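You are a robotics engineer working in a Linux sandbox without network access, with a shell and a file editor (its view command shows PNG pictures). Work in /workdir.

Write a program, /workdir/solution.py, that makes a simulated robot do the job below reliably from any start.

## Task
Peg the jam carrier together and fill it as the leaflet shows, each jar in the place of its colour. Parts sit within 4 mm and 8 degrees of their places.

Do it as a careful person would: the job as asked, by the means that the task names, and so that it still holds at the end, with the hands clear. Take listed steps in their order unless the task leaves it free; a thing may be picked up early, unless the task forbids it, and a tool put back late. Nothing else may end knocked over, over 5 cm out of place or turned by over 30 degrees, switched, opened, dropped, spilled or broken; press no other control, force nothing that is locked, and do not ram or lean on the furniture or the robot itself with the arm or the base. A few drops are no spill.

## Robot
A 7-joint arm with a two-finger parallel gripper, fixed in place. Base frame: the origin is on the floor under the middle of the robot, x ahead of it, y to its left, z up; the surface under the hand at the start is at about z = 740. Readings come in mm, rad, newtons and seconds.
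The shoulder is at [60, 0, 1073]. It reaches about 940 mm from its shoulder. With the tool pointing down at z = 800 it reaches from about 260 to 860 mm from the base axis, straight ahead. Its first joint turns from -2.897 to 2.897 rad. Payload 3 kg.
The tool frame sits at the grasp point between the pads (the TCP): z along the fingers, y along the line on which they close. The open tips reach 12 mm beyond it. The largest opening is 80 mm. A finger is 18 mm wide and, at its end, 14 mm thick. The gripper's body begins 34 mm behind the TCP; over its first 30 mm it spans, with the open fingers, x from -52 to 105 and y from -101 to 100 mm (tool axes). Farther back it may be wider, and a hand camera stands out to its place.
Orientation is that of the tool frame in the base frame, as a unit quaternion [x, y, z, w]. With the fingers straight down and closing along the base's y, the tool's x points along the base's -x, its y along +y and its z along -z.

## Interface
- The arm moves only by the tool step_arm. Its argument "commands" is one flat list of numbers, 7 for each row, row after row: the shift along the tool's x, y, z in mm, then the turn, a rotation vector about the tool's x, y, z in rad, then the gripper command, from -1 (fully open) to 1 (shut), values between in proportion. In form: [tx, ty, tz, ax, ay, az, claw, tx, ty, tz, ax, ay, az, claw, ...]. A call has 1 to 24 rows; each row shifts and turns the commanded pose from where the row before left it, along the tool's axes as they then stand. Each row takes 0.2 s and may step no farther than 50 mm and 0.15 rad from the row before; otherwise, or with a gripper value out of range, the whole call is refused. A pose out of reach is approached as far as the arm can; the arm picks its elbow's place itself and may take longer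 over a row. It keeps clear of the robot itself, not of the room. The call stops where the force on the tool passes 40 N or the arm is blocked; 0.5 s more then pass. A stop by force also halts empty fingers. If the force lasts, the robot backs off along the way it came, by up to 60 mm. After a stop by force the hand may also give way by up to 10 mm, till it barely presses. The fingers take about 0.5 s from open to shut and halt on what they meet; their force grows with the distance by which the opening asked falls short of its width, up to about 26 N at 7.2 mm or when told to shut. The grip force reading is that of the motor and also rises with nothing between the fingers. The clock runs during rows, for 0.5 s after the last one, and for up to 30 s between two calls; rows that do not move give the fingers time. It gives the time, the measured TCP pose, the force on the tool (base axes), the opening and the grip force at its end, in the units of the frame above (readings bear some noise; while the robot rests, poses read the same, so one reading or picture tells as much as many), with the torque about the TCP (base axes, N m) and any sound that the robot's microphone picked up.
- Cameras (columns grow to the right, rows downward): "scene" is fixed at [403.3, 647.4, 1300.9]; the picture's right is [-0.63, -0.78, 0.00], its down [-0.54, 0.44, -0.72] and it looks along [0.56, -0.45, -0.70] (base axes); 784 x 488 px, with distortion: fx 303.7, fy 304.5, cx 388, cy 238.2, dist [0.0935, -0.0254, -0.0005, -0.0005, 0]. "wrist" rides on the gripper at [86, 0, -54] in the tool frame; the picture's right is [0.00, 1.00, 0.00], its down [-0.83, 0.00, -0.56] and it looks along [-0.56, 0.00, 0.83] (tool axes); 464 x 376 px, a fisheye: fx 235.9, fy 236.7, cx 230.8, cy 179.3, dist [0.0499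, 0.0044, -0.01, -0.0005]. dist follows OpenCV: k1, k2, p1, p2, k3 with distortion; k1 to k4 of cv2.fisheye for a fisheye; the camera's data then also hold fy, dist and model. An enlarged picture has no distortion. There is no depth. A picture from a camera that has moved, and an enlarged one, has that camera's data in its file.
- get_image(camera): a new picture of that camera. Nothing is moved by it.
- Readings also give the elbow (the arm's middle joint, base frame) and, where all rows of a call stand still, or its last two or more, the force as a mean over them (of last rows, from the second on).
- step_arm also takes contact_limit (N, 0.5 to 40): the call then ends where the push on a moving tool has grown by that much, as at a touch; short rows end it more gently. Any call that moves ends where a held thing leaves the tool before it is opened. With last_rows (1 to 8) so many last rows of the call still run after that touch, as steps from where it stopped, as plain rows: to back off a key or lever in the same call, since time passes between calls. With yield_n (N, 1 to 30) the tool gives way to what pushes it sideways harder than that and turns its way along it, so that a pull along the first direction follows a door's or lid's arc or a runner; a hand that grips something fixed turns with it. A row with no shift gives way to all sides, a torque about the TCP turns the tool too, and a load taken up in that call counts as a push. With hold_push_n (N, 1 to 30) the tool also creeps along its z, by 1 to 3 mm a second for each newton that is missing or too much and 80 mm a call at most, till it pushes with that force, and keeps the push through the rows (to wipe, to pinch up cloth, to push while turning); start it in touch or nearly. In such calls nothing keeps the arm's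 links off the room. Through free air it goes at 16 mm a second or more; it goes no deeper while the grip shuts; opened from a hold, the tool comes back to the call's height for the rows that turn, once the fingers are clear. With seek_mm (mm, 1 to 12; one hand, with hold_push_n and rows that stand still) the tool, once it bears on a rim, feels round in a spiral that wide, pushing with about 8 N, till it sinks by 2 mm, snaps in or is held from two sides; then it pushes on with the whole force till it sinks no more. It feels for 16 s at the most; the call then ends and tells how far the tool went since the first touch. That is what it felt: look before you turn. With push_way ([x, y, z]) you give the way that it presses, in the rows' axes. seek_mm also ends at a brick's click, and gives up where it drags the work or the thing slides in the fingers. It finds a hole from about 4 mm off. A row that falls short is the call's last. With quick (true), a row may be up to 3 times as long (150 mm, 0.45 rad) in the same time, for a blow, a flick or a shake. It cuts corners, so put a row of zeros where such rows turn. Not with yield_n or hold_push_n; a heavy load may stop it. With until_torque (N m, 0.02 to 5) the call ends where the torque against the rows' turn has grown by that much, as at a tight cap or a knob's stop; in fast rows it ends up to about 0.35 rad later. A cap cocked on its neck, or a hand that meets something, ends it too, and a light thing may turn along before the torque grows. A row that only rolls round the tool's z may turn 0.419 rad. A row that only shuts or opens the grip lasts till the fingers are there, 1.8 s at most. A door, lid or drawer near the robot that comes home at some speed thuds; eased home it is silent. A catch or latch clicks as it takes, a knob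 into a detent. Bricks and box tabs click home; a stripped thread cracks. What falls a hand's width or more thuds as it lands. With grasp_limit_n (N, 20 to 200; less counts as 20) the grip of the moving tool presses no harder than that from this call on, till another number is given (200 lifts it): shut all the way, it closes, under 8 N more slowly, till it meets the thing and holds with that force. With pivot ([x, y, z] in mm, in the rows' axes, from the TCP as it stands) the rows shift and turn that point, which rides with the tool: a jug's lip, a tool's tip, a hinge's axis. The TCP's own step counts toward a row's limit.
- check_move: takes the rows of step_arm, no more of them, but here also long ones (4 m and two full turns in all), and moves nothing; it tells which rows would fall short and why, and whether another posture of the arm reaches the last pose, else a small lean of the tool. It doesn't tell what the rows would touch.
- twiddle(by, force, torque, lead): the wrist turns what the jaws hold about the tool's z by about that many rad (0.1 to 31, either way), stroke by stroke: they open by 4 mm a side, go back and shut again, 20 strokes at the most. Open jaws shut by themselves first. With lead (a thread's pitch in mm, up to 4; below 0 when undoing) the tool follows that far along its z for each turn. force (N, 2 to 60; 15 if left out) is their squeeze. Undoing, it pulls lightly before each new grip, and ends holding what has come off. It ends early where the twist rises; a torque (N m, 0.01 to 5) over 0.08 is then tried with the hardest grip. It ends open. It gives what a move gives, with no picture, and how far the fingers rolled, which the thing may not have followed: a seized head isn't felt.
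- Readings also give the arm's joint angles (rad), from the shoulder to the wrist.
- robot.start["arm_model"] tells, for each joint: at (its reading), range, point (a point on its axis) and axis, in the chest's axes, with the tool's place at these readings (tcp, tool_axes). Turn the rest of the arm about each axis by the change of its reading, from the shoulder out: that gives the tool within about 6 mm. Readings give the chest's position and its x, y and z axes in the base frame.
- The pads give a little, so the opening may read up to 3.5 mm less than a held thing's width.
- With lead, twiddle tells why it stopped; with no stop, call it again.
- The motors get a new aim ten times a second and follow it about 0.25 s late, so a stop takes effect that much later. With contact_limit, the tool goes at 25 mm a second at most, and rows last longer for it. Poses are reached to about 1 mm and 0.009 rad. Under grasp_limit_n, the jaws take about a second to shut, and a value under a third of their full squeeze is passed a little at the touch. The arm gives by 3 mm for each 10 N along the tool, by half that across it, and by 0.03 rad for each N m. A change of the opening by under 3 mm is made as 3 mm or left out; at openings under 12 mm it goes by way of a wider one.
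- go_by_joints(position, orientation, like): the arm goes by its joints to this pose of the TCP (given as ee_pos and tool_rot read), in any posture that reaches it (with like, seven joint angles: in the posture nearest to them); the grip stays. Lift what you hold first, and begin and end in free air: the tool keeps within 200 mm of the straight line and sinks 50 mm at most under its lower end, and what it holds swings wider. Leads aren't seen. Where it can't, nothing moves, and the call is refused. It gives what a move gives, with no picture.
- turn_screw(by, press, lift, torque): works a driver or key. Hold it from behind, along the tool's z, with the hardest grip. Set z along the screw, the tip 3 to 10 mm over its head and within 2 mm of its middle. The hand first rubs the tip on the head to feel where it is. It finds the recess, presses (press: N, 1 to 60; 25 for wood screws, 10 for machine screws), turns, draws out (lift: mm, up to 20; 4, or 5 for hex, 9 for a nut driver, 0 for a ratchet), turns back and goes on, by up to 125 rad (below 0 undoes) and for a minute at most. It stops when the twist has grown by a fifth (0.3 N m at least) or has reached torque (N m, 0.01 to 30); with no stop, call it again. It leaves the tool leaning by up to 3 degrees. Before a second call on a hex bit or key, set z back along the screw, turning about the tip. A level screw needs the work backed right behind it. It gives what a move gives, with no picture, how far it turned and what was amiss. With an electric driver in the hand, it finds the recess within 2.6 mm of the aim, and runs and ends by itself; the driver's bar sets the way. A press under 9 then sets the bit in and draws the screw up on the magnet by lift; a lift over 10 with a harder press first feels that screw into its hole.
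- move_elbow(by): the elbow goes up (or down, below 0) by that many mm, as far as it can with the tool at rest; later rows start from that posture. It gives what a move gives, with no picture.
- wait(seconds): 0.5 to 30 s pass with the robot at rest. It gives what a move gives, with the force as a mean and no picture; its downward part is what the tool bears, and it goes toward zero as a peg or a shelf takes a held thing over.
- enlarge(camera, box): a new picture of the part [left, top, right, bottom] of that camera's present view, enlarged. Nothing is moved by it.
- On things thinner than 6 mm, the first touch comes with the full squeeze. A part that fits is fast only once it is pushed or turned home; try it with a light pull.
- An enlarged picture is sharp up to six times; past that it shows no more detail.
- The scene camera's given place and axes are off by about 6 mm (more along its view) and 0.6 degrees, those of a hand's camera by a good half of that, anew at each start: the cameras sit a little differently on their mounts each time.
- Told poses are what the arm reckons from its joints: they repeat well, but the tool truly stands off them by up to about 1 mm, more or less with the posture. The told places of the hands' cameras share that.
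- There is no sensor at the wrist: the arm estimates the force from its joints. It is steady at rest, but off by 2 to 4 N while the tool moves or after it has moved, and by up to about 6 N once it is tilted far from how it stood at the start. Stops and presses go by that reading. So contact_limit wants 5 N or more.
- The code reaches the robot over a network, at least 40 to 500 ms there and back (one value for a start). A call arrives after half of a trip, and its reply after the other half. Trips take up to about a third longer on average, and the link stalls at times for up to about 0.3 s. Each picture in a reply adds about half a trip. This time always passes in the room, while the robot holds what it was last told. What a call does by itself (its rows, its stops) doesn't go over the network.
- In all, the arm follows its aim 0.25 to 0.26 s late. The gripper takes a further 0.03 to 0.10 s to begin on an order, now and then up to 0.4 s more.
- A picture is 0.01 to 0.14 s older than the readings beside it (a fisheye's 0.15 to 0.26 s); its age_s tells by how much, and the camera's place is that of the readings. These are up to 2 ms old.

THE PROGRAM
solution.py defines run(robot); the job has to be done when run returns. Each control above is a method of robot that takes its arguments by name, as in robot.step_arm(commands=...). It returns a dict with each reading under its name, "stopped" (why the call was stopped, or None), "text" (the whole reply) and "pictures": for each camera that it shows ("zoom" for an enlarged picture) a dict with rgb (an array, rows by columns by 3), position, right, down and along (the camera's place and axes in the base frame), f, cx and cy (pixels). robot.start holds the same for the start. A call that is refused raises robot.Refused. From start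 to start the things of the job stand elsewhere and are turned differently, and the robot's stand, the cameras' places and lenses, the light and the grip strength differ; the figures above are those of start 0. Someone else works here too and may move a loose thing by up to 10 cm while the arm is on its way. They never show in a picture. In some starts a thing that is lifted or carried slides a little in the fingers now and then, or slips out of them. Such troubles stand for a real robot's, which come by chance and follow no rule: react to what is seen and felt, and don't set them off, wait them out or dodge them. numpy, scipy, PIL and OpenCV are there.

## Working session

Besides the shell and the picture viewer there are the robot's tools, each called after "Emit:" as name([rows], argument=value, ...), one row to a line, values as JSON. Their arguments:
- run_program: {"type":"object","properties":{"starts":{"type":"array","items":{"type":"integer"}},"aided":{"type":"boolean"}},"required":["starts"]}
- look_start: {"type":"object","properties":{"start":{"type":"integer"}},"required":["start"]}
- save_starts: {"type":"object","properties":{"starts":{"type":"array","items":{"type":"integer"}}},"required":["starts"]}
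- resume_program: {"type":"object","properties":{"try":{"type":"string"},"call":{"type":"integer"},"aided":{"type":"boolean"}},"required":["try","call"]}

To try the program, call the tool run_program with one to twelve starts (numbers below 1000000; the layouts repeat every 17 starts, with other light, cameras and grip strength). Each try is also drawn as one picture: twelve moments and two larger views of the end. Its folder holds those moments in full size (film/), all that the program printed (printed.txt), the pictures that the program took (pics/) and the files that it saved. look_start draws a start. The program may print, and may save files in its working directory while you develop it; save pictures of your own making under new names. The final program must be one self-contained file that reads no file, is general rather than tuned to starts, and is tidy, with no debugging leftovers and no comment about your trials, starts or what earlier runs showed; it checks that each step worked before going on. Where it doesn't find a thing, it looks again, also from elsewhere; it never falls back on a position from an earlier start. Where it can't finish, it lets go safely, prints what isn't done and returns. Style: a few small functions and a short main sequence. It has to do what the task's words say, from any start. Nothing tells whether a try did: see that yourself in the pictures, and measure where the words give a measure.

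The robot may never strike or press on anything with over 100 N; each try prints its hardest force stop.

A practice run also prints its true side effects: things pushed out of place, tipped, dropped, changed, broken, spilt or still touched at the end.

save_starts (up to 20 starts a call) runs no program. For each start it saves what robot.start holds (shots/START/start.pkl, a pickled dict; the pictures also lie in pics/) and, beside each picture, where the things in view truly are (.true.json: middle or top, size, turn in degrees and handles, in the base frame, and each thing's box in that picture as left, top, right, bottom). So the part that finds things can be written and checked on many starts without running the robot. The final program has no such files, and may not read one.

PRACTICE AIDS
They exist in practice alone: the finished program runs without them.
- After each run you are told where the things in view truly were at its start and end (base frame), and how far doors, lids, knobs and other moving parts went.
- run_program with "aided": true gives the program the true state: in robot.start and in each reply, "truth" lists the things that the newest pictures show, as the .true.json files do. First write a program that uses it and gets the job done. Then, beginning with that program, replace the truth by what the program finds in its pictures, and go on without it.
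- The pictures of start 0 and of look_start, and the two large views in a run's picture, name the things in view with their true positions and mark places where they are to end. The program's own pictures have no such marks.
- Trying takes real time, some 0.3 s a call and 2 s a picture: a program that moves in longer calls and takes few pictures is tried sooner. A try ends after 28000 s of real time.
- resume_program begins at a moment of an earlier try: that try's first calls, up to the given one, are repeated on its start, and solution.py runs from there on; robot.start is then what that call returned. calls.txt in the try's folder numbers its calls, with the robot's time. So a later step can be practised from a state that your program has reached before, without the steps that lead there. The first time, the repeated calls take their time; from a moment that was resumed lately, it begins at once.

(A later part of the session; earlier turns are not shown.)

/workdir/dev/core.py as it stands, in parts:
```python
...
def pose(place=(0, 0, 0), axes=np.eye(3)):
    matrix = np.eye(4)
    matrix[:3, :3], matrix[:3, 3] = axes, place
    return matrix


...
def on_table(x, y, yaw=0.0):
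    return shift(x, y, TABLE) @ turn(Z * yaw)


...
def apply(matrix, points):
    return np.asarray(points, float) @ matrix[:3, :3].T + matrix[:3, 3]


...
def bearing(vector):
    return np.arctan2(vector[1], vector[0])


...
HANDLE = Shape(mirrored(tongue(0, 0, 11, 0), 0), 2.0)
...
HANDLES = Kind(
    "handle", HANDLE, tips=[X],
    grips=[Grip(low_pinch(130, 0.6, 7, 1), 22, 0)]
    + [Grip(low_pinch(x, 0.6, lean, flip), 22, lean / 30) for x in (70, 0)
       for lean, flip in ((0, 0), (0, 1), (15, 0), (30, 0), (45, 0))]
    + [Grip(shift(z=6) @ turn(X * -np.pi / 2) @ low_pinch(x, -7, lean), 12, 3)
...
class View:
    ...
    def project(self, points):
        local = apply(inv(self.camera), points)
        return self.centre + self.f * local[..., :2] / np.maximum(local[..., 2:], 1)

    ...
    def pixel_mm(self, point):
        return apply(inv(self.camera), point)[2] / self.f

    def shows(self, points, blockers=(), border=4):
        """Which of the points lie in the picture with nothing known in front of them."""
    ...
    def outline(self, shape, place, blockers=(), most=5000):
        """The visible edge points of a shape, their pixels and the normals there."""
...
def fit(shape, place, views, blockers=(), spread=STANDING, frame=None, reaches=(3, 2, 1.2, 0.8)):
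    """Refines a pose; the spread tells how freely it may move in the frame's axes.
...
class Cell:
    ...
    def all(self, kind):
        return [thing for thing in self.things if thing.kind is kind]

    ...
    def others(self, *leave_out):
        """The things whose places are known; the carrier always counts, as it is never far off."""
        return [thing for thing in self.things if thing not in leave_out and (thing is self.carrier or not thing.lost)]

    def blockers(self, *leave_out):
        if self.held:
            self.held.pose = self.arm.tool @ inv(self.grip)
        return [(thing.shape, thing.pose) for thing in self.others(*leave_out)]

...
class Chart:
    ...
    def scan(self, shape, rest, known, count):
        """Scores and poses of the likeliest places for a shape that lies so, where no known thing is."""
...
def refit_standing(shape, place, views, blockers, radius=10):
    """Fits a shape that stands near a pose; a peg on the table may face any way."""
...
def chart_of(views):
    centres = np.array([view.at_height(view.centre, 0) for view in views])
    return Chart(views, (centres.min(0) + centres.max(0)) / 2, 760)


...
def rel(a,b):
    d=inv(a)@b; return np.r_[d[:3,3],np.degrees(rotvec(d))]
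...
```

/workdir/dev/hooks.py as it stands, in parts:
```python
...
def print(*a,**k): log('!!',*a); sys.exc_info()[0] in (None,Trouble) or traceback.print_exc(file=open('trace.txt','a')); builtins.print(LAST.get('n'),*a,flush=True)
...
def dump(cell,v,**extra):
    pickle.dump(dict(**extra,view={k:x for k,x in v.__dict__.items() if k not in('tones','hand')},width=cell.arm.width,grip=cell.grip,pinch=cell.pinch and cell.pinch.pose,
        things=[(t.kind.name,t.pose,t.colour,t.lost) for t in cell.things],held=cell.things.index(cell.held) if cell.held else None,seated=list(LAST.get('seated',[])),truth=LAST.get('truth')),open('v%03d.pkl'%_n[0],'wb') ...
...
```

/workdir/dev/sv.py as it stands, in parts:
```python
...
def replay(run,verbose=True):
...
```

```bash
cd /workdir/dev; cat p4_cell.py p5_find.py p6_plan.py; cat sv.py; cat env.sh build.sh
```

```text
# ---------------------------------------------------------------- moving among the things

def gaps(shape, places, things, far=30.0):
    """For each pose of the shape and each thing: the distance between them, up to far."""
    result, (low, high) = np.full((len(places), len(things)), far), shape.bounds[..., None]
    for j, thing in enumerate(things):
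        seen = inv(thing.pose) @ places
        middles, backs = seen[:, :3, :3] @ shape.middle + seen[:, :3, 3], inv(seen)
        outside = np.maximum(thing.shape.bounds[0] - middles, middles - thing.shape.bounds[1]).max(1)
        for i in np.flatnonzero(outside < shape.radius + far):
            local = backs[i, :3, :3] @ thing.shape.skin.T + backs[i, :3, 3:]
            near = local[:, ((local > low - far) & (local < high + far)).all(0)]
            result[i, j] = shape.depth(near.T).min(initial=far)
        result[thing.shape.depth(middles) < 0, j] = -far
    return result


def apart(shape, a, b):
    """How far any corner of a shape is apart between two poses."""
    return norm(apply(a, shape.corners) - apply(b, shape.corners), axis=1).max()


def above_table(shape, places):
    return (places[:, 2, :3] @ shape.corners.T).min(1) + places[:, 2, 3] - TABLE


class Cell:
    """The arm together with what is known of the things on the table."""

    def __init__(self, robot):
        self.arm = Arm(robot)
        self.things, self.seated, self.trail = [], [], []
        self.facing, self.sweeps = None, 0
        self.carrier = self.site = self.outline = None
        self.held = self.pinch = self.grip = self.origin = None
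        self.latest, self.before, self.shunned, self.missed = None, None, [], []

    def all(self, kind):
        return [thing for thing in self.things if thing.kind is kind]

    def holds(self):
        return self.held is not None and self.arm.width > 2

    def others(self, *leave_out):
        """The things whose places are known; the carrier always counts, as it is never far off."""
        return [thing for thing in self.things if thing not in leave_out and (thing is self.carrier or not thing.lost)]

    def blockers(self, *leave_out):
        if self.held:
            self.held.pose = self.arm.tool @ inv(self.grip)
        return [(thing.shape, thing.pose) for thing in self.others(*leave_out)]

    def overhang(self, points, places):
        """For each pose: how far points that it carries reach over the outline of the safe table."""
        spots = np.array([apply(place, points)[:, :2] for place in places])
        return (spots @ self.outline[:, :2].T + self.outline[:, 2]).max((1, 2))

    def room(self, tools, joints, opening, things, far=30.0):
        """For each tool pose: how far the arm stays from each thing and, last, from the table."""
        parts = [(shape, tools @ place) for shape, place in hand_parts(pose(), opening)]
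        result = np.min([np.column_stack([gaps(*part, things, far), above_table(*part)]) for part in parts], 0)
        balls = self.arm.kinematics.forearm(joints)
        for j, thing in enumerate(things):
            if balls[..., 2].min() < apply(thing.pose, thing.shape.corners)[:, 2].max() + FOREARM + far:
                reach = thing.shape.tree.query(apply(inv(thing.pose), balls), distance_upper_bound=100)[0]
                result[:, j] = np.minimum(result[:, j], reach.min(1) - FOREARM)
        result[:, -1] = np.minimum(result[:, -1], balls[..., 2].min(1) - FOREARM - TABLE - 10)
        return result

    def is_clear(self, joints, margin):
        """Whether the arm and its load pass through rows of joint angles, well over the table."""
        tools, things = self.arm.kinematics.forward(joints)[0], self.others(self.held)
        if self.held:
            places = tools @ inv(self.grip)
            if min(above_table(self.held.shape, places).min() - 55,
                   gaps(self.held.shape, places, things).min(initial=30)) < margin:
                return False
        room = self.room(tools, joints, self.arm.width, things)
        return min(room.min(), room[:, -1].min() - 55) > margin

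    def cross(self, goal):
        """Goes up, across at the lowest clear height and down to a pose; returns whether there was such a way."""
        arm, solve = self.arm, self.arm.kinematics.solve
        levels = min(arm.aim[2, 3], goal[2, 3]) + np.arange(0, 400, 20)
        starts, ends = (np.array([shift(z=max(0, level - tool[2, 3])) @ tool for level in levels])
                        for tool in (arm.aim, goal))
        (firsts, rising), (lasts, sinking) = solve(starts, arm.joints), solve(ends, solve([goal])[0][0])
        rising[starts[:, 2, 3] == arm.aim[2, 3]] = 0
        for margin, k in product((22, 10), np.flatnonzero(rising + sinking < np.inf)):
            stretch = abs(lasts[k] - firsts[k]) @ (700, 600, 400, 450, 250, 300, 200)
            if self.is_clear(np.linspace(firsts[k], lasts[k], int(stretch / 30) + 2), min(margin, 4 + stretch / 10)):
                if starts[k, 2, 3] > arm.aim[2, 3]:
                    arm.go(starts[k])
                arm.swing(ends[k], lasts[k])
                if ends[k, 2, 3] > goal[2, 3]:
                    arm.lower(goal)
                return True
        return False

    def travel(self, goal):
        """Goes to a pose in free air: directly, or by way of a high pose near the robot."""
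        arm, shoulder = self.arm, self.arm.kinematics.shoulder
        if apart(PALM, arm.aim, goal) < 15:
            return arm.lower(goal)
        between = bearing(goal[:3, 3] + arm.aim[:3, 3] - 2 * shoulder)
        detour = on_table(*shoulder[:2], between) @ shift(450, 0, 380) @ DOWN
        if not (self.cross(goal) or self.cross(detour) and self.cross(goal)):
            raise Trouble("there is no clear way")

    def look_at(self, point, distance, headings=np.arange(12) * np.pi / 6, slants=(34, 20, 48), subject=None):
        """Brings the camera to face a point from a clear pose that is easy to reach."""
        arm = self.arm
        cameras = np.array([shift(*point) @ turn(Z * way) @ turn(Y * -rad(slant)) @ DOWN @ QUARTER
                            @ shift(z=-distance) for way, slant in product(headings, slants)])
        tools = cameras @ inv(arm.camera)
        joints, costs = arm.kinematics.solve(tools)
        costs += 0.4 * (np.arange(len(tools)) % len(slants)) + 0.15 * norm(joints - arm.joints, axis=1)
        costs[self.room(tools, joints, arm.width, self.others(self.held)).min(1) < 22] = np.inf
        if subject:
            points = apply(subject.pose, subject.shape.corners)
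            for thing, k in product(self.others(self.held, subject), np.flatnonzero(costs < np.inf)):
                back = inv(thing.pose)
                costs[k] += 4 * thing.shape.hides(apply(back, points), apply(back, cameras[k, :3, 3])).mean()
        if costs.min() == np.inf:
            raise Trouble("there is no place to look from")
        self.travel(tools[costs.argmin()])


# ---------------------------------------------------------------- finding things

class Chart:
    """Several pictures flattened onto level planes, to scan a stretch of table for shapes."""
    STEP = 4

    def __init__(self, views, centre, radius):
        self.views, line = views, np.arange(-radius, radius, self.STEP / 2, dtype=np.float32)
        self.grid = np.dstack([*np.meshgrid(centre[0] + line, centre[1] + line), np.zeros((len(line),) * 2)])
        self.flat = {}

    def flattened(self, view, height):
        """A picture laid onto a level, as eight edge maps and a map of dark or changed spots (0 to 255)."""
        if (view, height) not in self.flat:
            pixels = np.float32(view.project(self.grid + (TABLE + height) * Z))
            maps = edge_maps(view.sample(view.tones, pixels), 1)[:, ::2, ::2]
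            spots = view.sample(darkness(view) if view.changes is None else view.changes, pixels[::2, ::2].copy())
            if view.changes is not None:
                maps = maps * cv2.dilate(spots, np.ones((5, 5)))
            self.flat[view, height] = np.uint8(255 * np.array([*maps, cv2.GaussianBlur(spots, (0, 0), 1.0)]))
        return self.flat[view, height]

    def layer(self, height, masks):
        """The mean of the pictures' maps on a level, each counting where its mask is set."""
        total, count = 25.0, 0.4
        for view, mask in zip(self.views, masks):
            free = np.float32(view.sample(mask, view.project(self.grid[::2, ::2] + (TABLE + height) * Z)))
            total, count = total + self.flattened(view, height) * free, count + free
        return np.pad(np.uint8(total / count + 0.5), ((0, 0), (60, 60), (60, 60)))

    def scan(self, shape, rest, known, count):
        """Scores and poses of the likeliest places for a shape that lies so, where no known thing is."""
        points, tangents = landmarks(shape, rest)
        masks = [view.without([thing for thing in known if thing.shape is not LEAFLET]) for view in self.views]
        layers = {height: self.layer(height, masks) for height in np.unique(points[:, 2])}
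        size = len(self.grid) // 2
        best, angles = np.zeros((2, size, size), np.float32)
        for yaw in np.arange(0, 2 * np.pi, self.STEP / max(norm(points[:, :2], axis=1).max(), 0.1)):
            cells = np.round(apply(turn(Z * yaw), points) / self.STEP).astype(int) + 60
            maps = np.where(tangents.any(1), sector(apply(turn(Z * (yaw + np.pi / 2)), tangents)), 8)
            total = np.zeros((size, size), np.uint16)
            for (x, y, _), height, k in zip(cells, points[:, 2], maps):
                total += layers[height][k, y:y + size, x:x + size]
            score = total * np.float32(1 / 255 / len(points))
            angles[score > best], best = yaw, np.maximum(best, score)
        peaks = np.argwhere((best == cv2.dilate(best, np.ones((7, 7)))) & (best > 0.3))
        found = []
        for y, x in peaks[np.argsort(-best[tuple(peaks.T)])]:
            place = on_table(*self.grid[2 * y, 2 * x, :2], angles[y, x]) @ rest
            middle = apply(place, shape.middle)
            if len(found) < count and norm(middle[:2]) < 1020 and all(
                    thing.shape.depth(apply(inv(thing.pose), middle)) > 3 for thing in known):
                found.append((best[y, x], place))
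        return found


def darkness(view):
    """How much darker each brown pixel is than its surroundings (0 to 1)."""
    red, green, _ = np.log(cv2.GaussianBlur(np.float32(view.rgb), (0, 0), 0.8) + 4).transpose(2, 0, 1)
    disc = cv2.getStructuringElement(cv2.MORPH_ELLIPSE, (25, 25))
    return np.clip(cv2.morphologyEx(green, cv2.MORPH_BLACKHAT, disc) / 0.7, 0, 1) * (red - green > 0.25)


def landmarks(shape, rest, most=100):
    """Points to scan for, with their edge's direction: level edges that show from above, or a peg's dark core."""
    if shape is PEG:
        points, tangents = apply(rest, np.outer([10, 22, 34, 46], Z)), np.zeros((4, 3))
    else:
        eye = apply(inv(rest), 1e6 * Z)
        points, tangents = shape.edges(eye)
        seen = ~shape.hides(points + 0.3 * unit(eye), eye) if shape is not JAR else points[:, 2] > 60 * rest[2, 2]
        points, tangents = apply(rest, points), tangents @ rest[:3, :3].T
        keep = np.flatnonzero(seen & (abs(tangents[:, 2]) < 0.6) & (points[:, 2] > (20 if shape is JAR else 4)))
        keep = keep[::len(keep) // most + 1]
        points, tangents = points[keep], tangents[keep]
    points[:, 2] = np.round(points[:, 2] / 6) * 6
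    return points, tangents


# ---------------------------------------------------------------- choosing grips and places

HOVER = 60.0
MARGINS = {TROUGHS: 0.5, PEGS: 5, JARS: 5, HANDLES: 5}
Option = namedtuple("Option", "cost place in_way")
Plan = namedtuple("Plan", "cost start grip end in_way")


def lifting(place):
    return [shift(z=height) @ place for height in (HOVER, 25, 0)]


def entering(kind, seat):
    """The poses of a part on its route to a seat, and those that the hand takes as it leaves."""
    path = [blend(a, b, share) for a, b in zip(kind.route, kind.route[1:])
            for share in np.linspace(0, 1, int(norm((a - b)[:3, 3]) / 28) + 1, endpoint=False)]
    return [seat @ way for way in path] + lifting(seat)


def rate(cell, grips, paths, things, movable=()):
    """For each grip, the best of the paths: its cost, where it ends and the things in the hand's way."""
    paths, options = np.array(paths), []
    fixed = np.array([thing not in movable for thing in things] + [True])
    margins = np.array([MARGINS.get(thing.kind, 1.5) for thing in things] + [0.8])
    tools = np.array([paths @ grip.pose for grip in grips])
    joints, strains = cell.arm.kinematics.solve(tools.reshape(-1, 4, 4))
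    joints, strains = joints.reshape(tools.shape[:3] + (7,)), strains.reshape(tools.shape[:3]).max(2)
    for grip, ways, postures, strain in zip(grips, tools, joints, strains):
        best = Option(np.inf, None, [])
        for k in np.argsort(strain):
            if strain[k] < best.cost:
                spare = cell.room(ways[k], postures[k], grip.opening, things, 20.0).min(0) - margins
                in_way = [thing for thing, room in zip(things, spare) if room <= 0]
                cost = strain[k] + 1.5 * (1 - np.clip(spare[:-1], 0, 15).min(initial=15) / 15) ** 2 + 3 * len(in_way)
                cost += sum(max(0, 5 - apart(FINGER, ways[k, -1], tool) / 8) for tool in cell.missed)
                if (spare[fixed] > 0).all() and cost < best.cost:
                    best = Option(cost, paths[k, -1], in_way)
        options.append(best)
    return options


def rate_lifting(cell, kind, grips, place, things, movable=()):
    """Rates grips by which a thing of a kind is taken from a pose or put there."""
    return rate(cell, grips, [lifting(place @ spin) for spin in kind.turns], things, movable)


def rate_taking(cell, thing, movable):
    return rate_lifting(cell, thing.kind, thing.kind.grips, thing.pose, cell.others(thing), movable)


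def cheapest(grips, takes, puts):
    """The best plan to take a part and to put it somewhere in one and the same grip."""
    return min((Plan(grip.cost + take.cost + put.cost, take.place, grip, put.place, take.in_way + put.in_way)
                for grip, take, put in zip(grips, takes, puts)), key=lambda plan: plan.cost)


def makeshift_grips(thing):
    """Pinches of a thing as it lies: from above or leaning, across any part of it that is narrow enough."""
    grips, axes, skin = [], thing.pose[:3, :3].T, thing.shape.skin
    for across in [unit(np.cross(Z, axes[2])), axes[2]] if thing.kind is JARS else axes:
        if abs(across[2]) > 0.7 or norm(across) < 0.5:
            continue
        along = unit(np.cross(across, Z))
        frame = inv(thing.pose) @ pose(thing.middle, np.column_stack([along, across, np.cross(along, across)]))
        low, high = (bound(apply(inv(frame), skin), axis=0) for bound in (np.min, np.max))
        floor, length = max(low[2] + 1.5, high[2] - 38), high[0] - low[0]
        for x, lean, flip in product(np.linspace(low[0], high[0], int(np.clip(length / 24, 3, 5)) * 2 + 1),
                                     (0, 20, -20, 34, -34, 46, -46, 60, -60), FLIPS):
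            tool = frame @ low_pinch(x, floor, lean, flip)
            points = apply(inv(tool), skin)
            between = points[(abs(points[:, 0]) < 9) & (abs(points[:, 2]) < 11), 1]
            ends = [(abs(between - end) < 1.5).sum() for end in np.sort(between)[[0, -1]]] if len(between) else [0]
            if min(ends) > 2 and np.ptp(between) < 67:
                grips.append(Grip(tool @ shift(y=(between.min() + between.max()) / 2), np.ptp(between),
                                  2 + abs(lean) / 20 + 4 * abs(x) / length + 6 / min(ends), gape=7))
    return grips


def free_spots(cell, thing, rest):
    """Poses on a few spots of open table, away from its edge and from the carrier's site, and easy to reach."""
    kind, shoulder = thing.kind, cell.arm.kinematics.shoulder[:2]
    yaws = rad(np.arange(0, 360 / (len(kind.turns) if rest[2, 2] > 0.5 else 1), 22.5 if kind is HANDLES else 45))
    places = np.array([on_table(*spot, bearing(spot - shoulder) + yaw) @ rest for yaw in yaws
                       for spot in (cell.site.pose[:3, 3] + slides(700, 35))[:, :2]
                       if 320 < norm(spot - shoulder) < 740])
    places = places[cell.overhang(kind.shape.corners, places) < 0]
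    room = gaps(kind.shape, places, cell.others(thing) + [Thing(TROUGHS, cell.site.pose, ELBOW_ROOM)], 70.0)
    room = np.minimum(room[:, :-1].min(1), room[:, -1] + 25 * (room[:, -1] > 5))
    spots = (places @ inv(rest))[:, :2, 3]
    merit = (room + np.minimum(110, -cell.overhang(kind.shape.corners, places)) / 2.5
             - abs(norm(spots - shoulder, axis=1) - 500) / 8 - norm(spots - thing.middle[:2], axis=1) / 20)
    for spot in cell.shunned:
        merit -= np.maximum(0, 180 - norm(spots - spot[:2], axis=1)) / 3
    chosen, taken = [], []
    for k in np.argsort(-merit):
        nearest = min((norm(spots[k] - spot) for spot in taken), default=np.inf)
        if room[k] > 14 and (nearest < 1 or nearest > 100 and len(taken) < 5):
            taken += [spots[k]] if nearest > 1 else []
            chosen.append((places[k], (merit.max() - merit[k]) / 30))
    return chosen


def plan_aside(cell, thing, grips, takes, onward=None, rests=None):
    """The first move of the best chain that takes a thing from free spot to free spot, gripping it anew each time.

    The chain ends in a usual grip; onward tells what each of these costs for what is to follow. None if there is none.
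    """
    kind, things, table, firsts = thing.kind, cell.others(thing) + [cell.site], [], []
    costs = [grip.cost + take.cost for grip, take in zip(grips, takes)]
    usable = [k for k in np.argsort(costs)[:16] if costs[k] < np.inf]
    grips, takes = [grips[k] for k in usable], [takes[k] for k in usable]
    for rest in (rests or kind.rests) if grips else ():
        for place, drawback in free_spots(cell, thing, rest):
            options = rate_lifting(cell, kind, [*grips, *kind.grips], place, things)
            firsts.append(cheapest(grips, takes, options))
            table.append([drawback + grip.cost + option.cost for grip, option in zip(kind.grips, options[len(grips):])])
        to_go = np.zeros(len(kind.grips)) if onward is None else np.array([put.cost for put in onward])
        for _ in range(3 if table else 0):
            from_spot = (table + to_go).min(1) + 10
            to_go = np.minimum(to_go, (table + from_spot[:, None]).min(0))
        if table and (totals := from_spot + [plan.cost for plan in firsts]).min() < np.inf:
            return firsts[totals.argmin()]
    return None


def choose_site(cell):
    """Where to build: at the trough, or as near as gives the arm reach and room at both ends."""
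    start, shoulder = cell.carrier.pose, cell.arm.kinematics.shoulder[:2]
    places = np.array([start] + [on_table(*spot, bearing(spot - shoulder) + rad(yaw - 90))
                                 for yaw in (-14, -7, 0, 7, 14) for spot in (start[:3, 3] + slides(220, 20))[:, :2]])
    spots = places[:, :2, 3] - shoulder
    askew = abs(wrap(bearing(places[:, :2, 0].T) + np.pi / 2 - bearing(spots.T)))
    out = norm(spots, axis=1) - 510
    costs = 2.0 * (np.arange(len(places)) > 0) + norm((places - start)[:, :2, 3], axis=1) / 200 + askew + abs(out) / 150
    good = (askew < rad(19 - np.maximum(0, out) / 8)) & (abs(out) < 115) & (cell.overhang(FOOTING.corners, places) < 0)
    places, costs, things = places[good], costs[good], cell.others(cell.carrier)
    loose = np.array([thing.kind in LOOSE for thing in things])
    footing, elbow = (gaps(shape, places, things, 10.0) for shape in (FOOTING, ELBOW_ROOM))
    costs += (footing[:, loose] < 6).sum(1) + 0.4 * (elbow[:, loose] < 4).sum(1)
    costs[np.minimum(footing[:, ~loose] - 4, elbow[:, ~loose]).min(1) <= 0] = np.inf
    if costs.min(initial=np.inf) == np.inf:
        raise Trouble("there is no room to build the carrier")
    return Thing(TROUGHS, places[costs.argmin()], FINISHED)


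def jar_rows(cell):
    """The order of the two rows of jars in which the hand still reaches the last place of each colour."""
    return (35, -35) if norm((cell.site.middle - cell.arm.kinematics.shoulder)[:2]) > 570 else (-35, 35)


def obstructs(cell, thing):
    """Whether a loose thing stands on the site, or so near it that it could not be taken later."""
    if gaps(FOOTING, cell.site.pose[None], [thing])[0, 0] < 6:
        return True
    return norm(thing.middle - cell.site.middle) < 330 and \
        min(take.cost for take in rate_lifting(cell, thing.kind, thing.kind.grips, thing.pose, [cell.site])) == np.inf
# replays the survey of any run from its pics
import core,glob,json
from core import *
np.set_printoptions(precision=1,suppress=True,linewidth=150)
def replay(run,verbose=True):
    i=int(run.split('start')[1]); F=sorted(glob.glob(f'/workdir/runs/{run}/pics/*zoom.json'),key=lambda f:int(f.split('/')[-1].split('_')[0]))
    R=Fake(i%17); p=json.load(open(f'/workdir/runs/{run}/pics/000_scene.json')); p['rgb']=cv2.imread(f'/workdir/runs/{run}/pics/000_scene.png')[...,::-1].copy()
    R.start['pictures']['scene'].update(p); cell=Cell(R); it=iter(F)
    def picture(self,*a):
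        f=next(it); p=json.load(open(f)); p['rgb']=cv2.imread(f[:-4]+'png')[...,::-1].copy(); return View(p,told_pose(p)@inv(self.camera),80,self.mount)
    Arm.picture=picture; T,L=Cell.travel,Cell.look_at; Cell.travel=Cell.look_at=lambda *a,**k:None
    try: survey(cell)
    except (Trouble,StopIteration) as t: print('FAIL',repr(t))
    Cell.travel,Cell.look_at=T,L
    if verbose: print(run,cell.sweeps,[(t.kind.name[:3]+t.colour[:1]+'?'*t.lost,*map(int,t.middle[:2])) for t in cell.things[7:]],rel(pose(),cell.arm.mount.pose))
    return cell
if __name__=='__main__':
    _D=core.detect
    def detect(cell,chart,kind,count,shape=None):
        r=_D(cell,chart,kind,count,shape)
        if len(r)<count:
            for merit,place in chart.scan(kind.shape,pose(),cell.others(),2*count+4):
                views=[v for v in chart.views if v.shows(apply(place,kind.shape.corners[::3])).any()]
                p,s=refit_standing(kind.shape,place,views,cell.blockers()); print('  ',kind.name,p[:2,3],'%.2f %.2f'%(merit,s),gaps(kind.shape,p[None],cell.others()).min())
        return r
    core.detect=detect
    for run in sys.argv[1:]: replay(run)
cd /workdir/dev; export OMP_NUM_THREADS=1 OPENBLAS_NUM_THREADS=1 PYTHONPATH=$PYTHONPATH:/workdir/dev
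cd /workdir/dev; cat p[1-8]_*.py > clean.py; cat clean.py dbg.py > core.py; cat core.py hooks.py $1 > ../solution.py
```

```bash
cd /workdir/dev; . ./env.sh; nproc; ls ../runs | tail -20; (time python3 sv.py 043_start63) 2>&1 | tail -12 & (python3 sv.py 044_start63 2>&1 | tail -40) ; wait; cat ../runs/044_start63/log.txt | head -40
```

```text
1
042_start12
042_start14
042_start16
042_start3
042_start5
042_start8
043_start57
043_start58
043_start59
043_start60
043_start61
043_start62
043_start63
043_start64
043_start65
043_start66
044_start58
044_start63
044_start65
tmp
   handle [387.  691.1] 0.45 0.19 -1.086987431148171e-05
   handle [231.9 281.8] 0.57 0.49 30.0
   handle [ 502.6 -245.1] 0.42 0.13 30.0
   handle [203.7 316.9] 0.41 0.12 30.0
   handle [219.8 328. ] 0.41 0.05 25.15617859012247
   handle [193.1 359.1] 0.40 0.06 16.001541365476754
   handle [324.  717.1] 0.40 0.22 -5.500001126867295
043_start63 4 [('lea', 478, 734), ('peg', 219, 713), ('jaro', 739, 172), ('jarr', 591, 377), ('jaro', 674, 68), ('jarp', 621, 211), ('jarp', 500, 176), ('jarr', 440, 107), ('peg', 46, 797), ('peg', 176, 793), ('peg', 218, 849), ('peg', 428, 573), ('peg', 363, 610), ('peg', 9, 738), ('han', 228, 280)] [ 6.1  0.9 -1.2  0.2 -0.   0.2]

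real	0m57.355s
user	0m54.115s
sys	0m2.642s
   handle [362.8 717.5] 0.50 0.33 -1.253452824128594e-05
   handle [415.7 662.3] 0.49 0.26 -9.76085538184145e-06
   handle [384.5 694.8] 0.45 0.22 -1.0897497717474044e-05
   handle [ 452.8 -200.5] 0.45 0.44 30.0
   peg [176.8 793.4] 0.83 0.78 12.027486195380456
   peg [363.5 609.7] 0.82 0.50 30.0
   peg [427.5 569.9] 0.82 0.55 30.0
   peg [ 46.5 798.1] 0.80 0.80 30.0
   peg [218.  848.1] 0.79 0.71 30.0
   peg [430.8 311.6] 0.74 0.30 -0.23461296731426184
   peg [375.5 253.2] 0.70 0.30 -0.7593496214400508
   peg [210.4 404. ] 0.64 0.22 1.575548917177203
   peg [264.9 757.4] 0.63 0.19 7.000000379855917
   peg [272.5 462.5] 0.62 0.24 -1.600001728112531
   peg [471.5 148.2] 0.52 0.26 4.793794387055289
   peg [450.4  77.2] 0.50 0.33 -1.4028600886303568
   peg [252.6 439.4] 0.49 0.29 -1.6000026302074843
   peg [199.5 641.7] 0.48 0.21 -0.015561112751182549
   peg [302.8 182.9] 0.46 0.43 30.0
   peg [-84.7 503. ] 0.45 0.38 30.0
   handle [229.5 281.5] 0.75 0.42 30.0
   handle [452.6 620. ] 0.50 0.26 -6.009176207558576e-06
   handle [362.7 717.4] 0.49 0.29 -1.115610367826046e-05
   handle [285.6 202.4] 0.48 0.17 30.0
   handle [ 458.8 -196.9] 0.48 0.17 30.0
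   handle [232.8 209.3] 0.45 0.16 30.0
   handle [235.1 284.7] 0.57 0.39 30.0
   handle [454.6 622. ] 0.50 0.30 -6.6597596344970585e-06
   handle [414.4 666.2] 0.49 0.23 -9.302812008650808e-06
   handle [204.2 316.3] 0.42 0.12 30.0
   handle [222.1 329.1] 0.42 0.07 20.87051712539654
   handle [ 502.3 -247.9] 0.41 0.20 30.0
   handle [228.5 280.8] 0.74 0.47 30.0
   handle [452.8 622.6] 0.52 0.25 -6.7191619403744745e-06
   handle [364.4 716.6] 0.48 0.30 -1.0016335796957903e-05
   handle [299.1 181.7] 0.46 0.13 30.0
   handle [281.2 159.8] 0.44 0.23 30.0
   handle [175.2 358.2] 0.44 0.20 5.216232755844743
FAIL Trouble('I cannot find all the jars and the handle')
044_start63 4 [('lea', 478, 734), ('peg', 220, 712), ('jar', 739, 172), ('jar', 591, 377), ('jar', 673, 67), ('jar', 621, 211), ('jar', 440, 107), ('jar', 500, 176), ('peg', 176, 793), ('peg', 46, 798), ('peg', 218, 848), ('peg', 427, 569), ('peg', 363, 609), ('peg', 9, 737)] [ 6.4  0.6 -1.2  0.1 -0.1  0.3]
!! I cannot find all the jars and the handle. Not done: end board, end board, peg, peg, peg, peg, short divider, short divider, long divider, red jar, red jar, purple jar, purple jar, orange jar, orange jar, handle, peg, peg.
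!! END real 159 calls 74
```

```bash
cd /workdir/dev; cat hooks.py; cat dbg.py; cat mp.py
```

```text
# ---- DEV ONLY: logging
G=globals(); T0=time.time(); CELL=[None]; NC=[0]; KINDS={k.name:k for k in (TROUGHS,BOARDS,JARS,HANDLES,RACKS,BLOCKS,LEAFLETS,SHORTS,LONGS,PEGS)}
LAST={}
import builtins
def log(*a): builtins.print(*a,file=open('log.txt','a'))
def print(*a,**k): log('!!',*a); sys.exc_info()[0] in (None,Trouble) or traceback.print_exc(file=open('trace.txt','a')); builtins.print(LAST.get('n'),*a,flush=True)
def f1(a): return '['+' '.join('%.1f'%x for x in a)+']'
def hook(name,before=None,after=None):
    f=G[name]
    def g(*a,**k):
        s=before(*a,**k) if before else None
        r=f(*a,**k)
        if after: after(s,r,*a,**k)
        return r
    G[name]=g
def _fit(s,r,shape,place,views,*a,**k): LAST['v']=views[0]; LAST['fit']=r[1]
hook('fit',None,_fit)
def _refit(s,r,*a,**k): LAST['s']=r[1]; LAST['p']=r[0]
hook('refit',None,_refit)
def _confirm(s,r,cell,thing,views,*a):
    if len(views)==1: log('  look',thing.kind.name,thing.colour,f1(rel(s,LAST['p'])),'%.2f'%LAST['s'],'#%d'%draw(views[0],[(thing.shape,LAST['p'])],'look'))
hook('confirm',lambda c,t,*a:t.pose,_confirm)
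hook('pick',lambda c,t,p:log('PICK',t.kind.name,t.colour,'grip',[*(g is p.grip for g in t.kind.grips),True].index(True),'cost %.1f'%p.cost,'at',f1(t.middle[:2]),'call',NC[0]))
def _grasped(s,r,cell,t,g): log('  hover %.2f'%LAST['fit'],f1(rel(s,t.pose)[[0,1,5]]),'#%d'%draw(LAST['v'],[(t.shape,t.pose)],'hover'),'\n  width %.1f'%cell.arm.width)
hook('grasp',lambda c,t,g:t.pose,_grasped)
hook('review',lambda c:log('REVIEW'))
hook('put_down',lambda c,p:log(' PUT at',f1(p[:2,3])))
def _wh2(cell,v,free=None):
    dump(cell,v); r=_WH(cell,v,free)
    LAST['hand']='hand %s %.2f'%(f1(rel(cell.grip,cell.pinch.pose)),LAST['s'])
    if sys._getframe(1).f_code.co_name!='watch': log('  ',LAST['hand'],'#%d'%draw(v,[(cell.held.shape,LAST['p'])],'hand'))
    return r
def dump(cell,v,**extra):
    pickle.dump(dict(**extra,view={k:x for k,x in v.__dict__.items() if k not in('tones','hand')},width=cell.arm.width,grip=cell.grip,pinch=cell.pinch and cell.pinch.pose,
        things=[(t.kind.name,t.pose,t.colour,t.lost) for t in cell.things],held=cell.things.index(cell.held) if cell.held else None,seated=list(LAST.get('seated',[])),truth=LAST.get('truth')),open('v%03d.pkl'%_n[0],'wb'))
_WH=watch_hand; watch_hand=_wh2
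_W=watch
def watch(cell,*a):
    old=cell.carrier.pose; LAST['hand']=''
    try: v=_W(cell,*a)
    except Trouble: log('  carrier %.2f'%LAST['s'],'#%d'%draw(LAST['v'],[(cell.carrier.shape,old)],'bad')); raise
    h=cell.held; r=cell.arm.reading
    log('  ',LAST['hand'],'car',f1(rel(old,cell.carrier.pose)[[0,1,5]]),'%.2f'%LAST['s'],'at',f1(rel(cell.carrier.pose@LAST['seat'],h.pose)) if h else '','F',f1(r['wrist_force']),'#%d'%draw(v,[(cell.carrier.shape,cell.carrier.pose)]+([(h.shape,h.pose)] if h else []),'watch'))
    if LAST.get('truth'): log('      ',truth_line(cell))
    return v
hook('insert',lambda c,seat,*a:LAST.update(seat=seat))
hook('back_out',lambda c:log('  BACK',len(c.trail)))
def _rs(s,r,kind,home,views,bl):
    if len(views)==1: log('  seated',f1(rel(home,r[0])[:3]),'%.2f'%r[1],'#%d'%draw(views[0],[(kind.shape,r[0])],'seated'))
    else: LAST.setdefault('insp',[]).append('%s(%.2f)'%(f1(rel(home,r[0])[:3]),r[1])); LAST['V']=views
hook('refit_seated',None,_rs)
def _lp(s,r,c,t,ch):
    v=ch.views[0]; n=draw(v,[(t.shape,p) for p in r[:3]],'likely')
    if v.changes is not None:
        cv2.imwrite('chg_%03d.jpg'%n,np.hstack([v.rgb[...,::-1],np.uint8(np.dstack([v.changes*255]*3))]))
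        pickle.dump(dict(new=v.rgb,old=[o.rgb for o in c.before.views]),open('chg_%03d.pkl'%n,'wb'))
    log('  likely','chg' if v.changes is not None else len(ch.views),*[f1(apply(p,t.shape.middle)-TABLE*Z)+'u%.1f'%p[2,2] for p in r[:4]],'#%d'%n)
hook('likely_places',None,_lp)
def _settle(s,r,shape,g,views,bl): LAST['ex']=max(LAST.get('ex') or (r,views),(r,views),key=lambda e:e[0][1])
hook('settle',None,_settle)
def _ex(s,r,c,t,places):
    if LAST.get('ex'): (p,sc),views=LAST['ex']; log('  examine %.2f'%sc,f1(apply(p,t.shape.middle)),'u%.2f'%p[2,2],'#%d'%draw(views[0],[(t.shape,p)],'examine'),len(views),'call',NC[0])
hook('examine',lambda *a:LAST.update(ex=None),_ex)
hook('refind',lambda c,t:log('REFIND',t.kind.name),lambda s,r,c,t:log('  found',f1(t.middle),'u%.2f'%t.pose[2,2]))
hook('choose_site',None,lambda s,r,c:log('site',f1(rel(c.carrier.pose,r.pose))))
hook('survey',None,lambda s,r,c:log('survey',c.sweeps,[t.kind.name[:3]+t.colour[:1]+'?'*t.lost for t in c.things[7:]],'mount',f1(rel(pose(),c.arm.mount.pose))))
_F=Arm.follow
def _follow(self,*a,**k):
    r=_F(self,*a,**k)
    if r: log('  stop:',r[:90],f1(self.reading['wrist_force']),'call',NC[0])
    return r
Arm.follow=_follow
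def save(cell,tag):
    a=cell.arm; cur={k:v for k,v in a.__dict__.items() if k not in('robot','kinematics','reading','lens')}; cur['mount']=a.mount.pose
    pickle.dump(dict(arm=cur,things=[(t.kind.name,t.pose,t.colour,t.lost) for t in cell.things],site=cell.site.pose if cell.site else None,
        rest={k:v for k,v in cell.__dict__.items() if k in('facing','sweeps','outline')},seated=list(LAST.get('seated',[])),call=NC[0],n=tag,
        clock=a.reading['clock'],start=LAST['start0']),open(f'state{tag}.pkl','wb'))
def find_state(start):
    import glob
    best=None
    for f in sorted(glob.glob('/workdir/runs/*/state*.pkl')):
        d=pickle.load(open(f,'rb')); e=norm(d['arm']['aim'][:3,3]-start['ee_pos'])+abs(d.get('clock',start['clock']+.5)-start['clock'])
        if e<3 and (best is None or e<=best[0]+1e-6): best=(e,f,d)
    _,f,d=best; log('RESUME',f)
    d.setdefault('n',int(f.split('state')[-1][:-4]))
    if 'start' not in d: d['start']=pickle.load(open('/workdir/shots/%s/start.pkl'%f.split('_start')[1].split('/')[0].split('_')[0],'rb'))
    return d
def _survey(cell):
    d=LAST.get('resume')
    if not d: return _S(cell)
    a=cell.arm; a.reading=LAST['now']
    for k,v in d['arm'].items():
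        if k=='mount': a.mount.pose=v
        else: setattr(a,k,v)
    for n,p,c,l in d['things']:
        t=Thing(KINDS[n],p); t.colour,t.lost=c,l; cell.things.append(t)
    cell.carrier=cell.things[0]; cell.__dict__.update(d['rest'])
    if d['site'] is not None: cell.site=Thing(TROUGHS,d['site'],FINISHED)
    LAST['seated']=list(d['seated'])
    for n,seat in d['seated']: restore(cell,KINDS[n],seat)
def restore(cell,kind,seat): cell.seated.append((kind,seat)); cell.carrier.shape=joined([(cell.carrier.shape,pose()),(kind.shape,seat)])
_S=survey; survey=_survey
_P=persist
def persist(cell,step,*a):
    n=LAST['n']=LAST.get('n',-1)+1
    if LAST.get('resume') and n<LAST['resume']['n']: return
    if n>=LAST.get('stop',99): raise SystemExit
    save(cell,n); log('== STEP',n,a[0].name if a and isinstance(a[0],Kind) else step.__name__,'call',NC[0],'real %d'%(time.time()-T0),'clock %d'%cell.arm.reading['clock'])
    r=_P(cell,step,*a)
    if a and isinstance(a[0],Kind): LAST.setdefault('seated',[]).append((a[0].name,cell.seated[-1][1]))
    return r
def truth_line(cell):
    T=LAST.get('truth') or []; tr=[t for t in T if t['name']=='carrier trough']
    if not tr: return ''
    P=on_table(*tr[0]['centre'][:2],rad(tr[0]['yaw'])); C=cell.carrier.pose
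    if P[:3,0]@C[:3,0]<0: P=P@ENDS[1]
    out='TRUE car '+f1(rel(C,P)[[0,1,5]])+' t%d'%tr[0]['tilt']; P=pose(P[:3,3],C[:3,:3])
    for t in T:
        q=apply(inv(P),t['centre'])
        if t is not tr[0] and abs(q[0])<170 and abs(q[1])<70 and ('jar' not in t['name']):
            out+=' %s%s y%d t%d'%(t['name'][:3],f1(q),(t['yaw']-np.degrees(bearing(C[:3,0]))+45)%90-45,t['tilt']) if not(t['name'].endswith('divider') or t['name']=='peg' and q[2]<60) or LAST['n']<16 else ''
    return out
hook('inspect',None,lambda s,r,c:log('INSPECT',*LAST['insp'],'#',[draw(v,[],'end') for v in LAST['V']]))
class Counting:
    def __init__(s,r):
        s.r=r; s.start=r.start; s.Refused=r.Refused
        if r.start['clock']>0:
            d=LAST['resume']=find_state(r.start); LAST['now']=r.start; s.start=d['start']; s.start['pictures']['wrist']['rgb']=np.zeros((376,464,3),np.uint8); s.start['pictures']['scene']['rgb']=np.zeros((488,784,3),np.uint8); NC[0]=d['call']
        LAST['start0']=dict(s.start,pictures={k:dict(v,rgb=None) for k,v in s.start['pictures'].items()})
    def __getattr__(s,n):
        f=getattr(s.r,n)
        def g(**k):
            if time.time()-T0>LAST.get('cap',6000): print('TIME CAP'); raise SystemExit
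            r=f(**k); NC[0]+=1
            if n=='enlarge' and k['camera']=='wrist': LAST['truth']=r.get('truth')
            return r
        return g
_RUN=run
def run(robot):
    try: _RUN(Counting(robot))
    except SystemExit: pass
    except Exception as e: traceback.print_exc(file=open('trace.txt','w')); print('EXC',repr(e)[:150],[f.name for f in traceback.extract_tb(e.__traceback__)][-7:])
    print('END real %d'%(time.time()-T0),'calls',NC[0])
_TR=Cell.travel
def _travel(c,goal):
    try: _TR(c,goal)
    except Trouble as t:
        if 'clear way' in str(t):
            log('  NOWAY',f1(goal[:3,3]),f1(goal[:3,2]),[f.name for f in traceback.extract_stack()][-5:-1])
            pickle.dump(([(t.kind.name,t.pose,t.shape.pieces,t.lost,t is c.held) for t in c.things],goal,c.arm.aim,c.arm.joints,c.arm.width,c.grip),open('noway%d.pkl'%NC[0],'wb'))
        raise
Cell.travel=_travel


# ---- DEV ONLY
import pickle, time, os, sys, traceback
np.set_printoptions(precision=1, suppress=True, linewidth=200)
_n=[0]
def draw(view, items, tag=''):
    im=cv2.resize(view.rgb,None,fx=1.5,fy=1.5,interpolation=cv2.INTER_CUBIC)
    for (shape,place),col in zip(items,[(0,255,0),(0,255,255),(255,0,255)]*9):
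        for q in view.outline(shape,place,[i for i in items if i[1] is not place],1500)[1]:
            cv2.circle(im,(int((q[0]*1.5+.25)*4),int((q[1]*1.5+.25)*4)),3,col,-1,cv2.LINE_AA,2)
    cv2.putText(im,f'{_n[0]} {tag}',(4,18),0,.6,(255,255,255),2)
    cv2.imwrite(f'dbg_{_n[0]:03d}.jpg',im[...,::-1]); _n[0]+=1
    return _n[0]-1
def rel(a,b):
    d=inv(a)@b; return np.r_[d[:3,3],np.degrees(rotvec(d))]
def truth_things(start):
    out=[]
    for t in start['truth']:
        n=t['name']; x,y,_=t['centre']; P=shift(x,y,t['foot_top_z'][0])@turn(Z*rad(t['yaw']))
        if n=='long divider': P=P@turn(Z*-np.pi/2); out.append(Thing(RACKS,shift(z=-5)@P@shift(x=-82)))
        out.append(Thing({'carrier trough':TROUGHS,'end board':BOARDS,'short divider':SHORTS,'long divider':LONGS,'handle bar':HANDLES,'peg':PEGS}.get(n,JARS),P))
    return out
class Fake:
    def __init__(s,i): s.start=pickle.load(open(f'/workdir/shots/{i}/start.pkl','rb'))
import sys,cv2,numpy as np,glob
run=sys.argv[1]; F=sorted(glob.glob(f'/workdir/runs/{run}/pics/*zoom.png'),key=lambda f:int(f.split('/')[-1].split('_')[0])); w=int(sys.argv[2]); cols=int(sys.argv[3])
idx=[i for a in sys.argv[4:] for i in (range(*map(int,a.split(':'))) if ':' in a else [int(a)])]
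ims=[cv2.putText(cv2.resize(cv2.imread(F[i]),(w,w),interpolation=cv2.INTER_AREA),str(i%len(F)),(3,14),0,.5,(255,255,255),2) for i in idx]
ims+=[ims[0]*0]*(-len(ims)%cols); cv2.imwrite('/tmp/a.jpg',np.vstack([np.hstack(ims[i:i+cols]) for i in range(0,len(ims),cols)])); print(len(F))
```

```bash
cd /workdir/dev; . ./env.sh; cat > t54.py <<'E'
import core,sv,sys
from core import *
run=sys.argv[1]
V=[]
_sw=core.sweep
def sweep(cell):
    v=_sw(cell); V.extend(v); return v
core.sweep=sweep
_cal=core.calibrate
def calibrate(mount,shape,place,views):
    r=_cal(mount,shape,place,views); print('cal',len(views),rel(pose(),mount.pose),r[:2,3],np.degrees(bearing(r[:3,0])),[round(fit(shape,r,[v],spread=(1e-3,)*3+(1e-6,)*3)[1],2) for v in views],[rel(r,fit(shape,r,[v])[0])[[0,1,5]] for v in views]); core.CV=views; return r
core.calibrate=calibrate
cell=sv.replay(run)
pickle.dump(([ {k:x for k,x in v.__dict__.items()} for v in V if 0],),open('/tmp/x.pkl','wb'))
H=on_table(231,280,0)
c=chart_of(V[:5]); m,p=c.scan(HANDLE,pose(),cell.others(*cell.all(HANDLES)),1)[0]
ims=[]
for v in V:
    if v.shows(apply(p,HANDLE.corners[::3])).any():
        q,s=refit_standing(HANDLE,p,[v],cell.blockers(*cell.all(HANDLES))); print(q[:2,3],np.degrees(bearing(q[:3,0])),round(s,2),v.pixel_mm(q[:3,3]),v.shows(apply(p,HANDLE.corners)).mean())
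        px=v.project(apply(q,HANDLE.middle)); im=cv2.resize(v.rgb,None,fx=2,fy=2,interpolation=cv2.INTER_CUBIC)
        for a in v.outline(HANDLE,q)[1]: cv2.circle(im,(int(a[0]*2+.5),int(a[1]*2+.5)),0,(0,255,0),-1)
        ims.append(cv2.getRectSubPix(im,(420,420),tuple(map(float,np.clip(px*2,210,im.shape[0]-210)))))
ims=ims[:8]; ims+=[ims[0]*0]*(-len(ims)%4)
cv2.imwrite('/tmp/a.jpg',np.vstack([np.hstack(ims[i:i+4]) for i in range(0,len(ims),4)])[...,::-1])
E
python3 t54.py 044_start63; cat ../runs/044_start63/printed.txt | head; ls ../runs/044_start63 | head -30
```

```text
cal 3 [ 2.7  0.7 -1.6  0.  -0.2  0.2] [345.5 376.1] -43.5713849135783 [np.float32(0.76), np.float32(0.78), np.float32(0.76)] [array([-0. , -0.1,  0. ]), array([0. , 0.2, 0. ]), array([ 0.1, -0.1, -0. ])]
cal 4 [ 6.4  0.6 -1.2  0.1 -0.1  0.3] [342.1 378.1] -43.70173047992503 [np.float32(0.93), np.float32(0.89), np.float32(0.74), np.float32(0.94)] [array([-0.2,  0. ,  0. ]), array([ 0.4,  0.1, -0. ]), array([ 0.8, -0. , -0. ]), array([-0.2, -0. ,  0. ])]
FAIL Trouble('I cannot find all the jars and the handle')
044_start63 4 [('lea', 478, 734), ('peg', 220, 712), ('jar', 739, 172), ('jar', 591, 377), ('jar', 673, 67), ('jar', 621, 211), ('jar', 440, 107), ('jar', 500, 176), ('peg', 176, 793), ('peg', 46, 798), ('peg', 218, 848), ('peg', 427, 569), ('peg', 363, 609), ('peg', 9, 737)] [ 6.4  0.6 -1.2  0.1 -0.1  0.3]
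[231.2 282.2] 126.21449629058978 0.91 1.331708391621087 0.2125
[230.6 282.6] 125.2875535635455 0.72 1.5248673078647614 1.0
[229.2 281.5] 125.23736119970702 0.75 1.6048315904822152 1.0
[227.9 279.9] 125.25186071630107 0.5 1.5578520201658694 0.55
[226.  279.8] 125.21535195755258 0.58 1.3967172479848893 0.45
[229.6 282. ] 125.19431438560471 0.69 1.622562611909426 0.425
[228.7 280.4] 125.30792298588896 0.7 1.63705122635471 0.525
[227.5 278.1] 125.26981190877952 0.74 1.5874254272732666 0.45
[224.3 280. ] 124.99800690629587 0.61 1.5133497415004102 0.4125
[225.5 280.9] 125.10531422402237 0.69 1.3992638597028633 0.45
[228.8 280. ] 125.3476100772046 0.6 1.5044824674749615 0.5
[229.8 281.6] 125.23623333010995 0.7 1.5044795738421968 0.5
[228.5 285.3] 126.47279653702074 0.71 1.3184183643965084 0.1625
[231.1 282.9] 125.27829517371583 0.71 1.5184289187741171 0.8875
[229.3 281.4] 125.21244178152592 0.78 1.6009402782908295 1.0
[228.9 279.2] 125.23630985927996 0.63 1.5611477107533984 0.55
[226.6 279.7] 125.28493895377387 0.56 1.41728653174304 0.45
None I cannot find all the jars and the handle. Not done: end board, end board, peg, peg, peg, peg, short divider, short divider, long divider, red jar, red jar, purple jar, purple jar, orange jar, orange jar, handle, peg, peg.
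None END real 159 calls 74
calls.txt
film
film.png
log.txt
pics
printed.txt
solution.py
```

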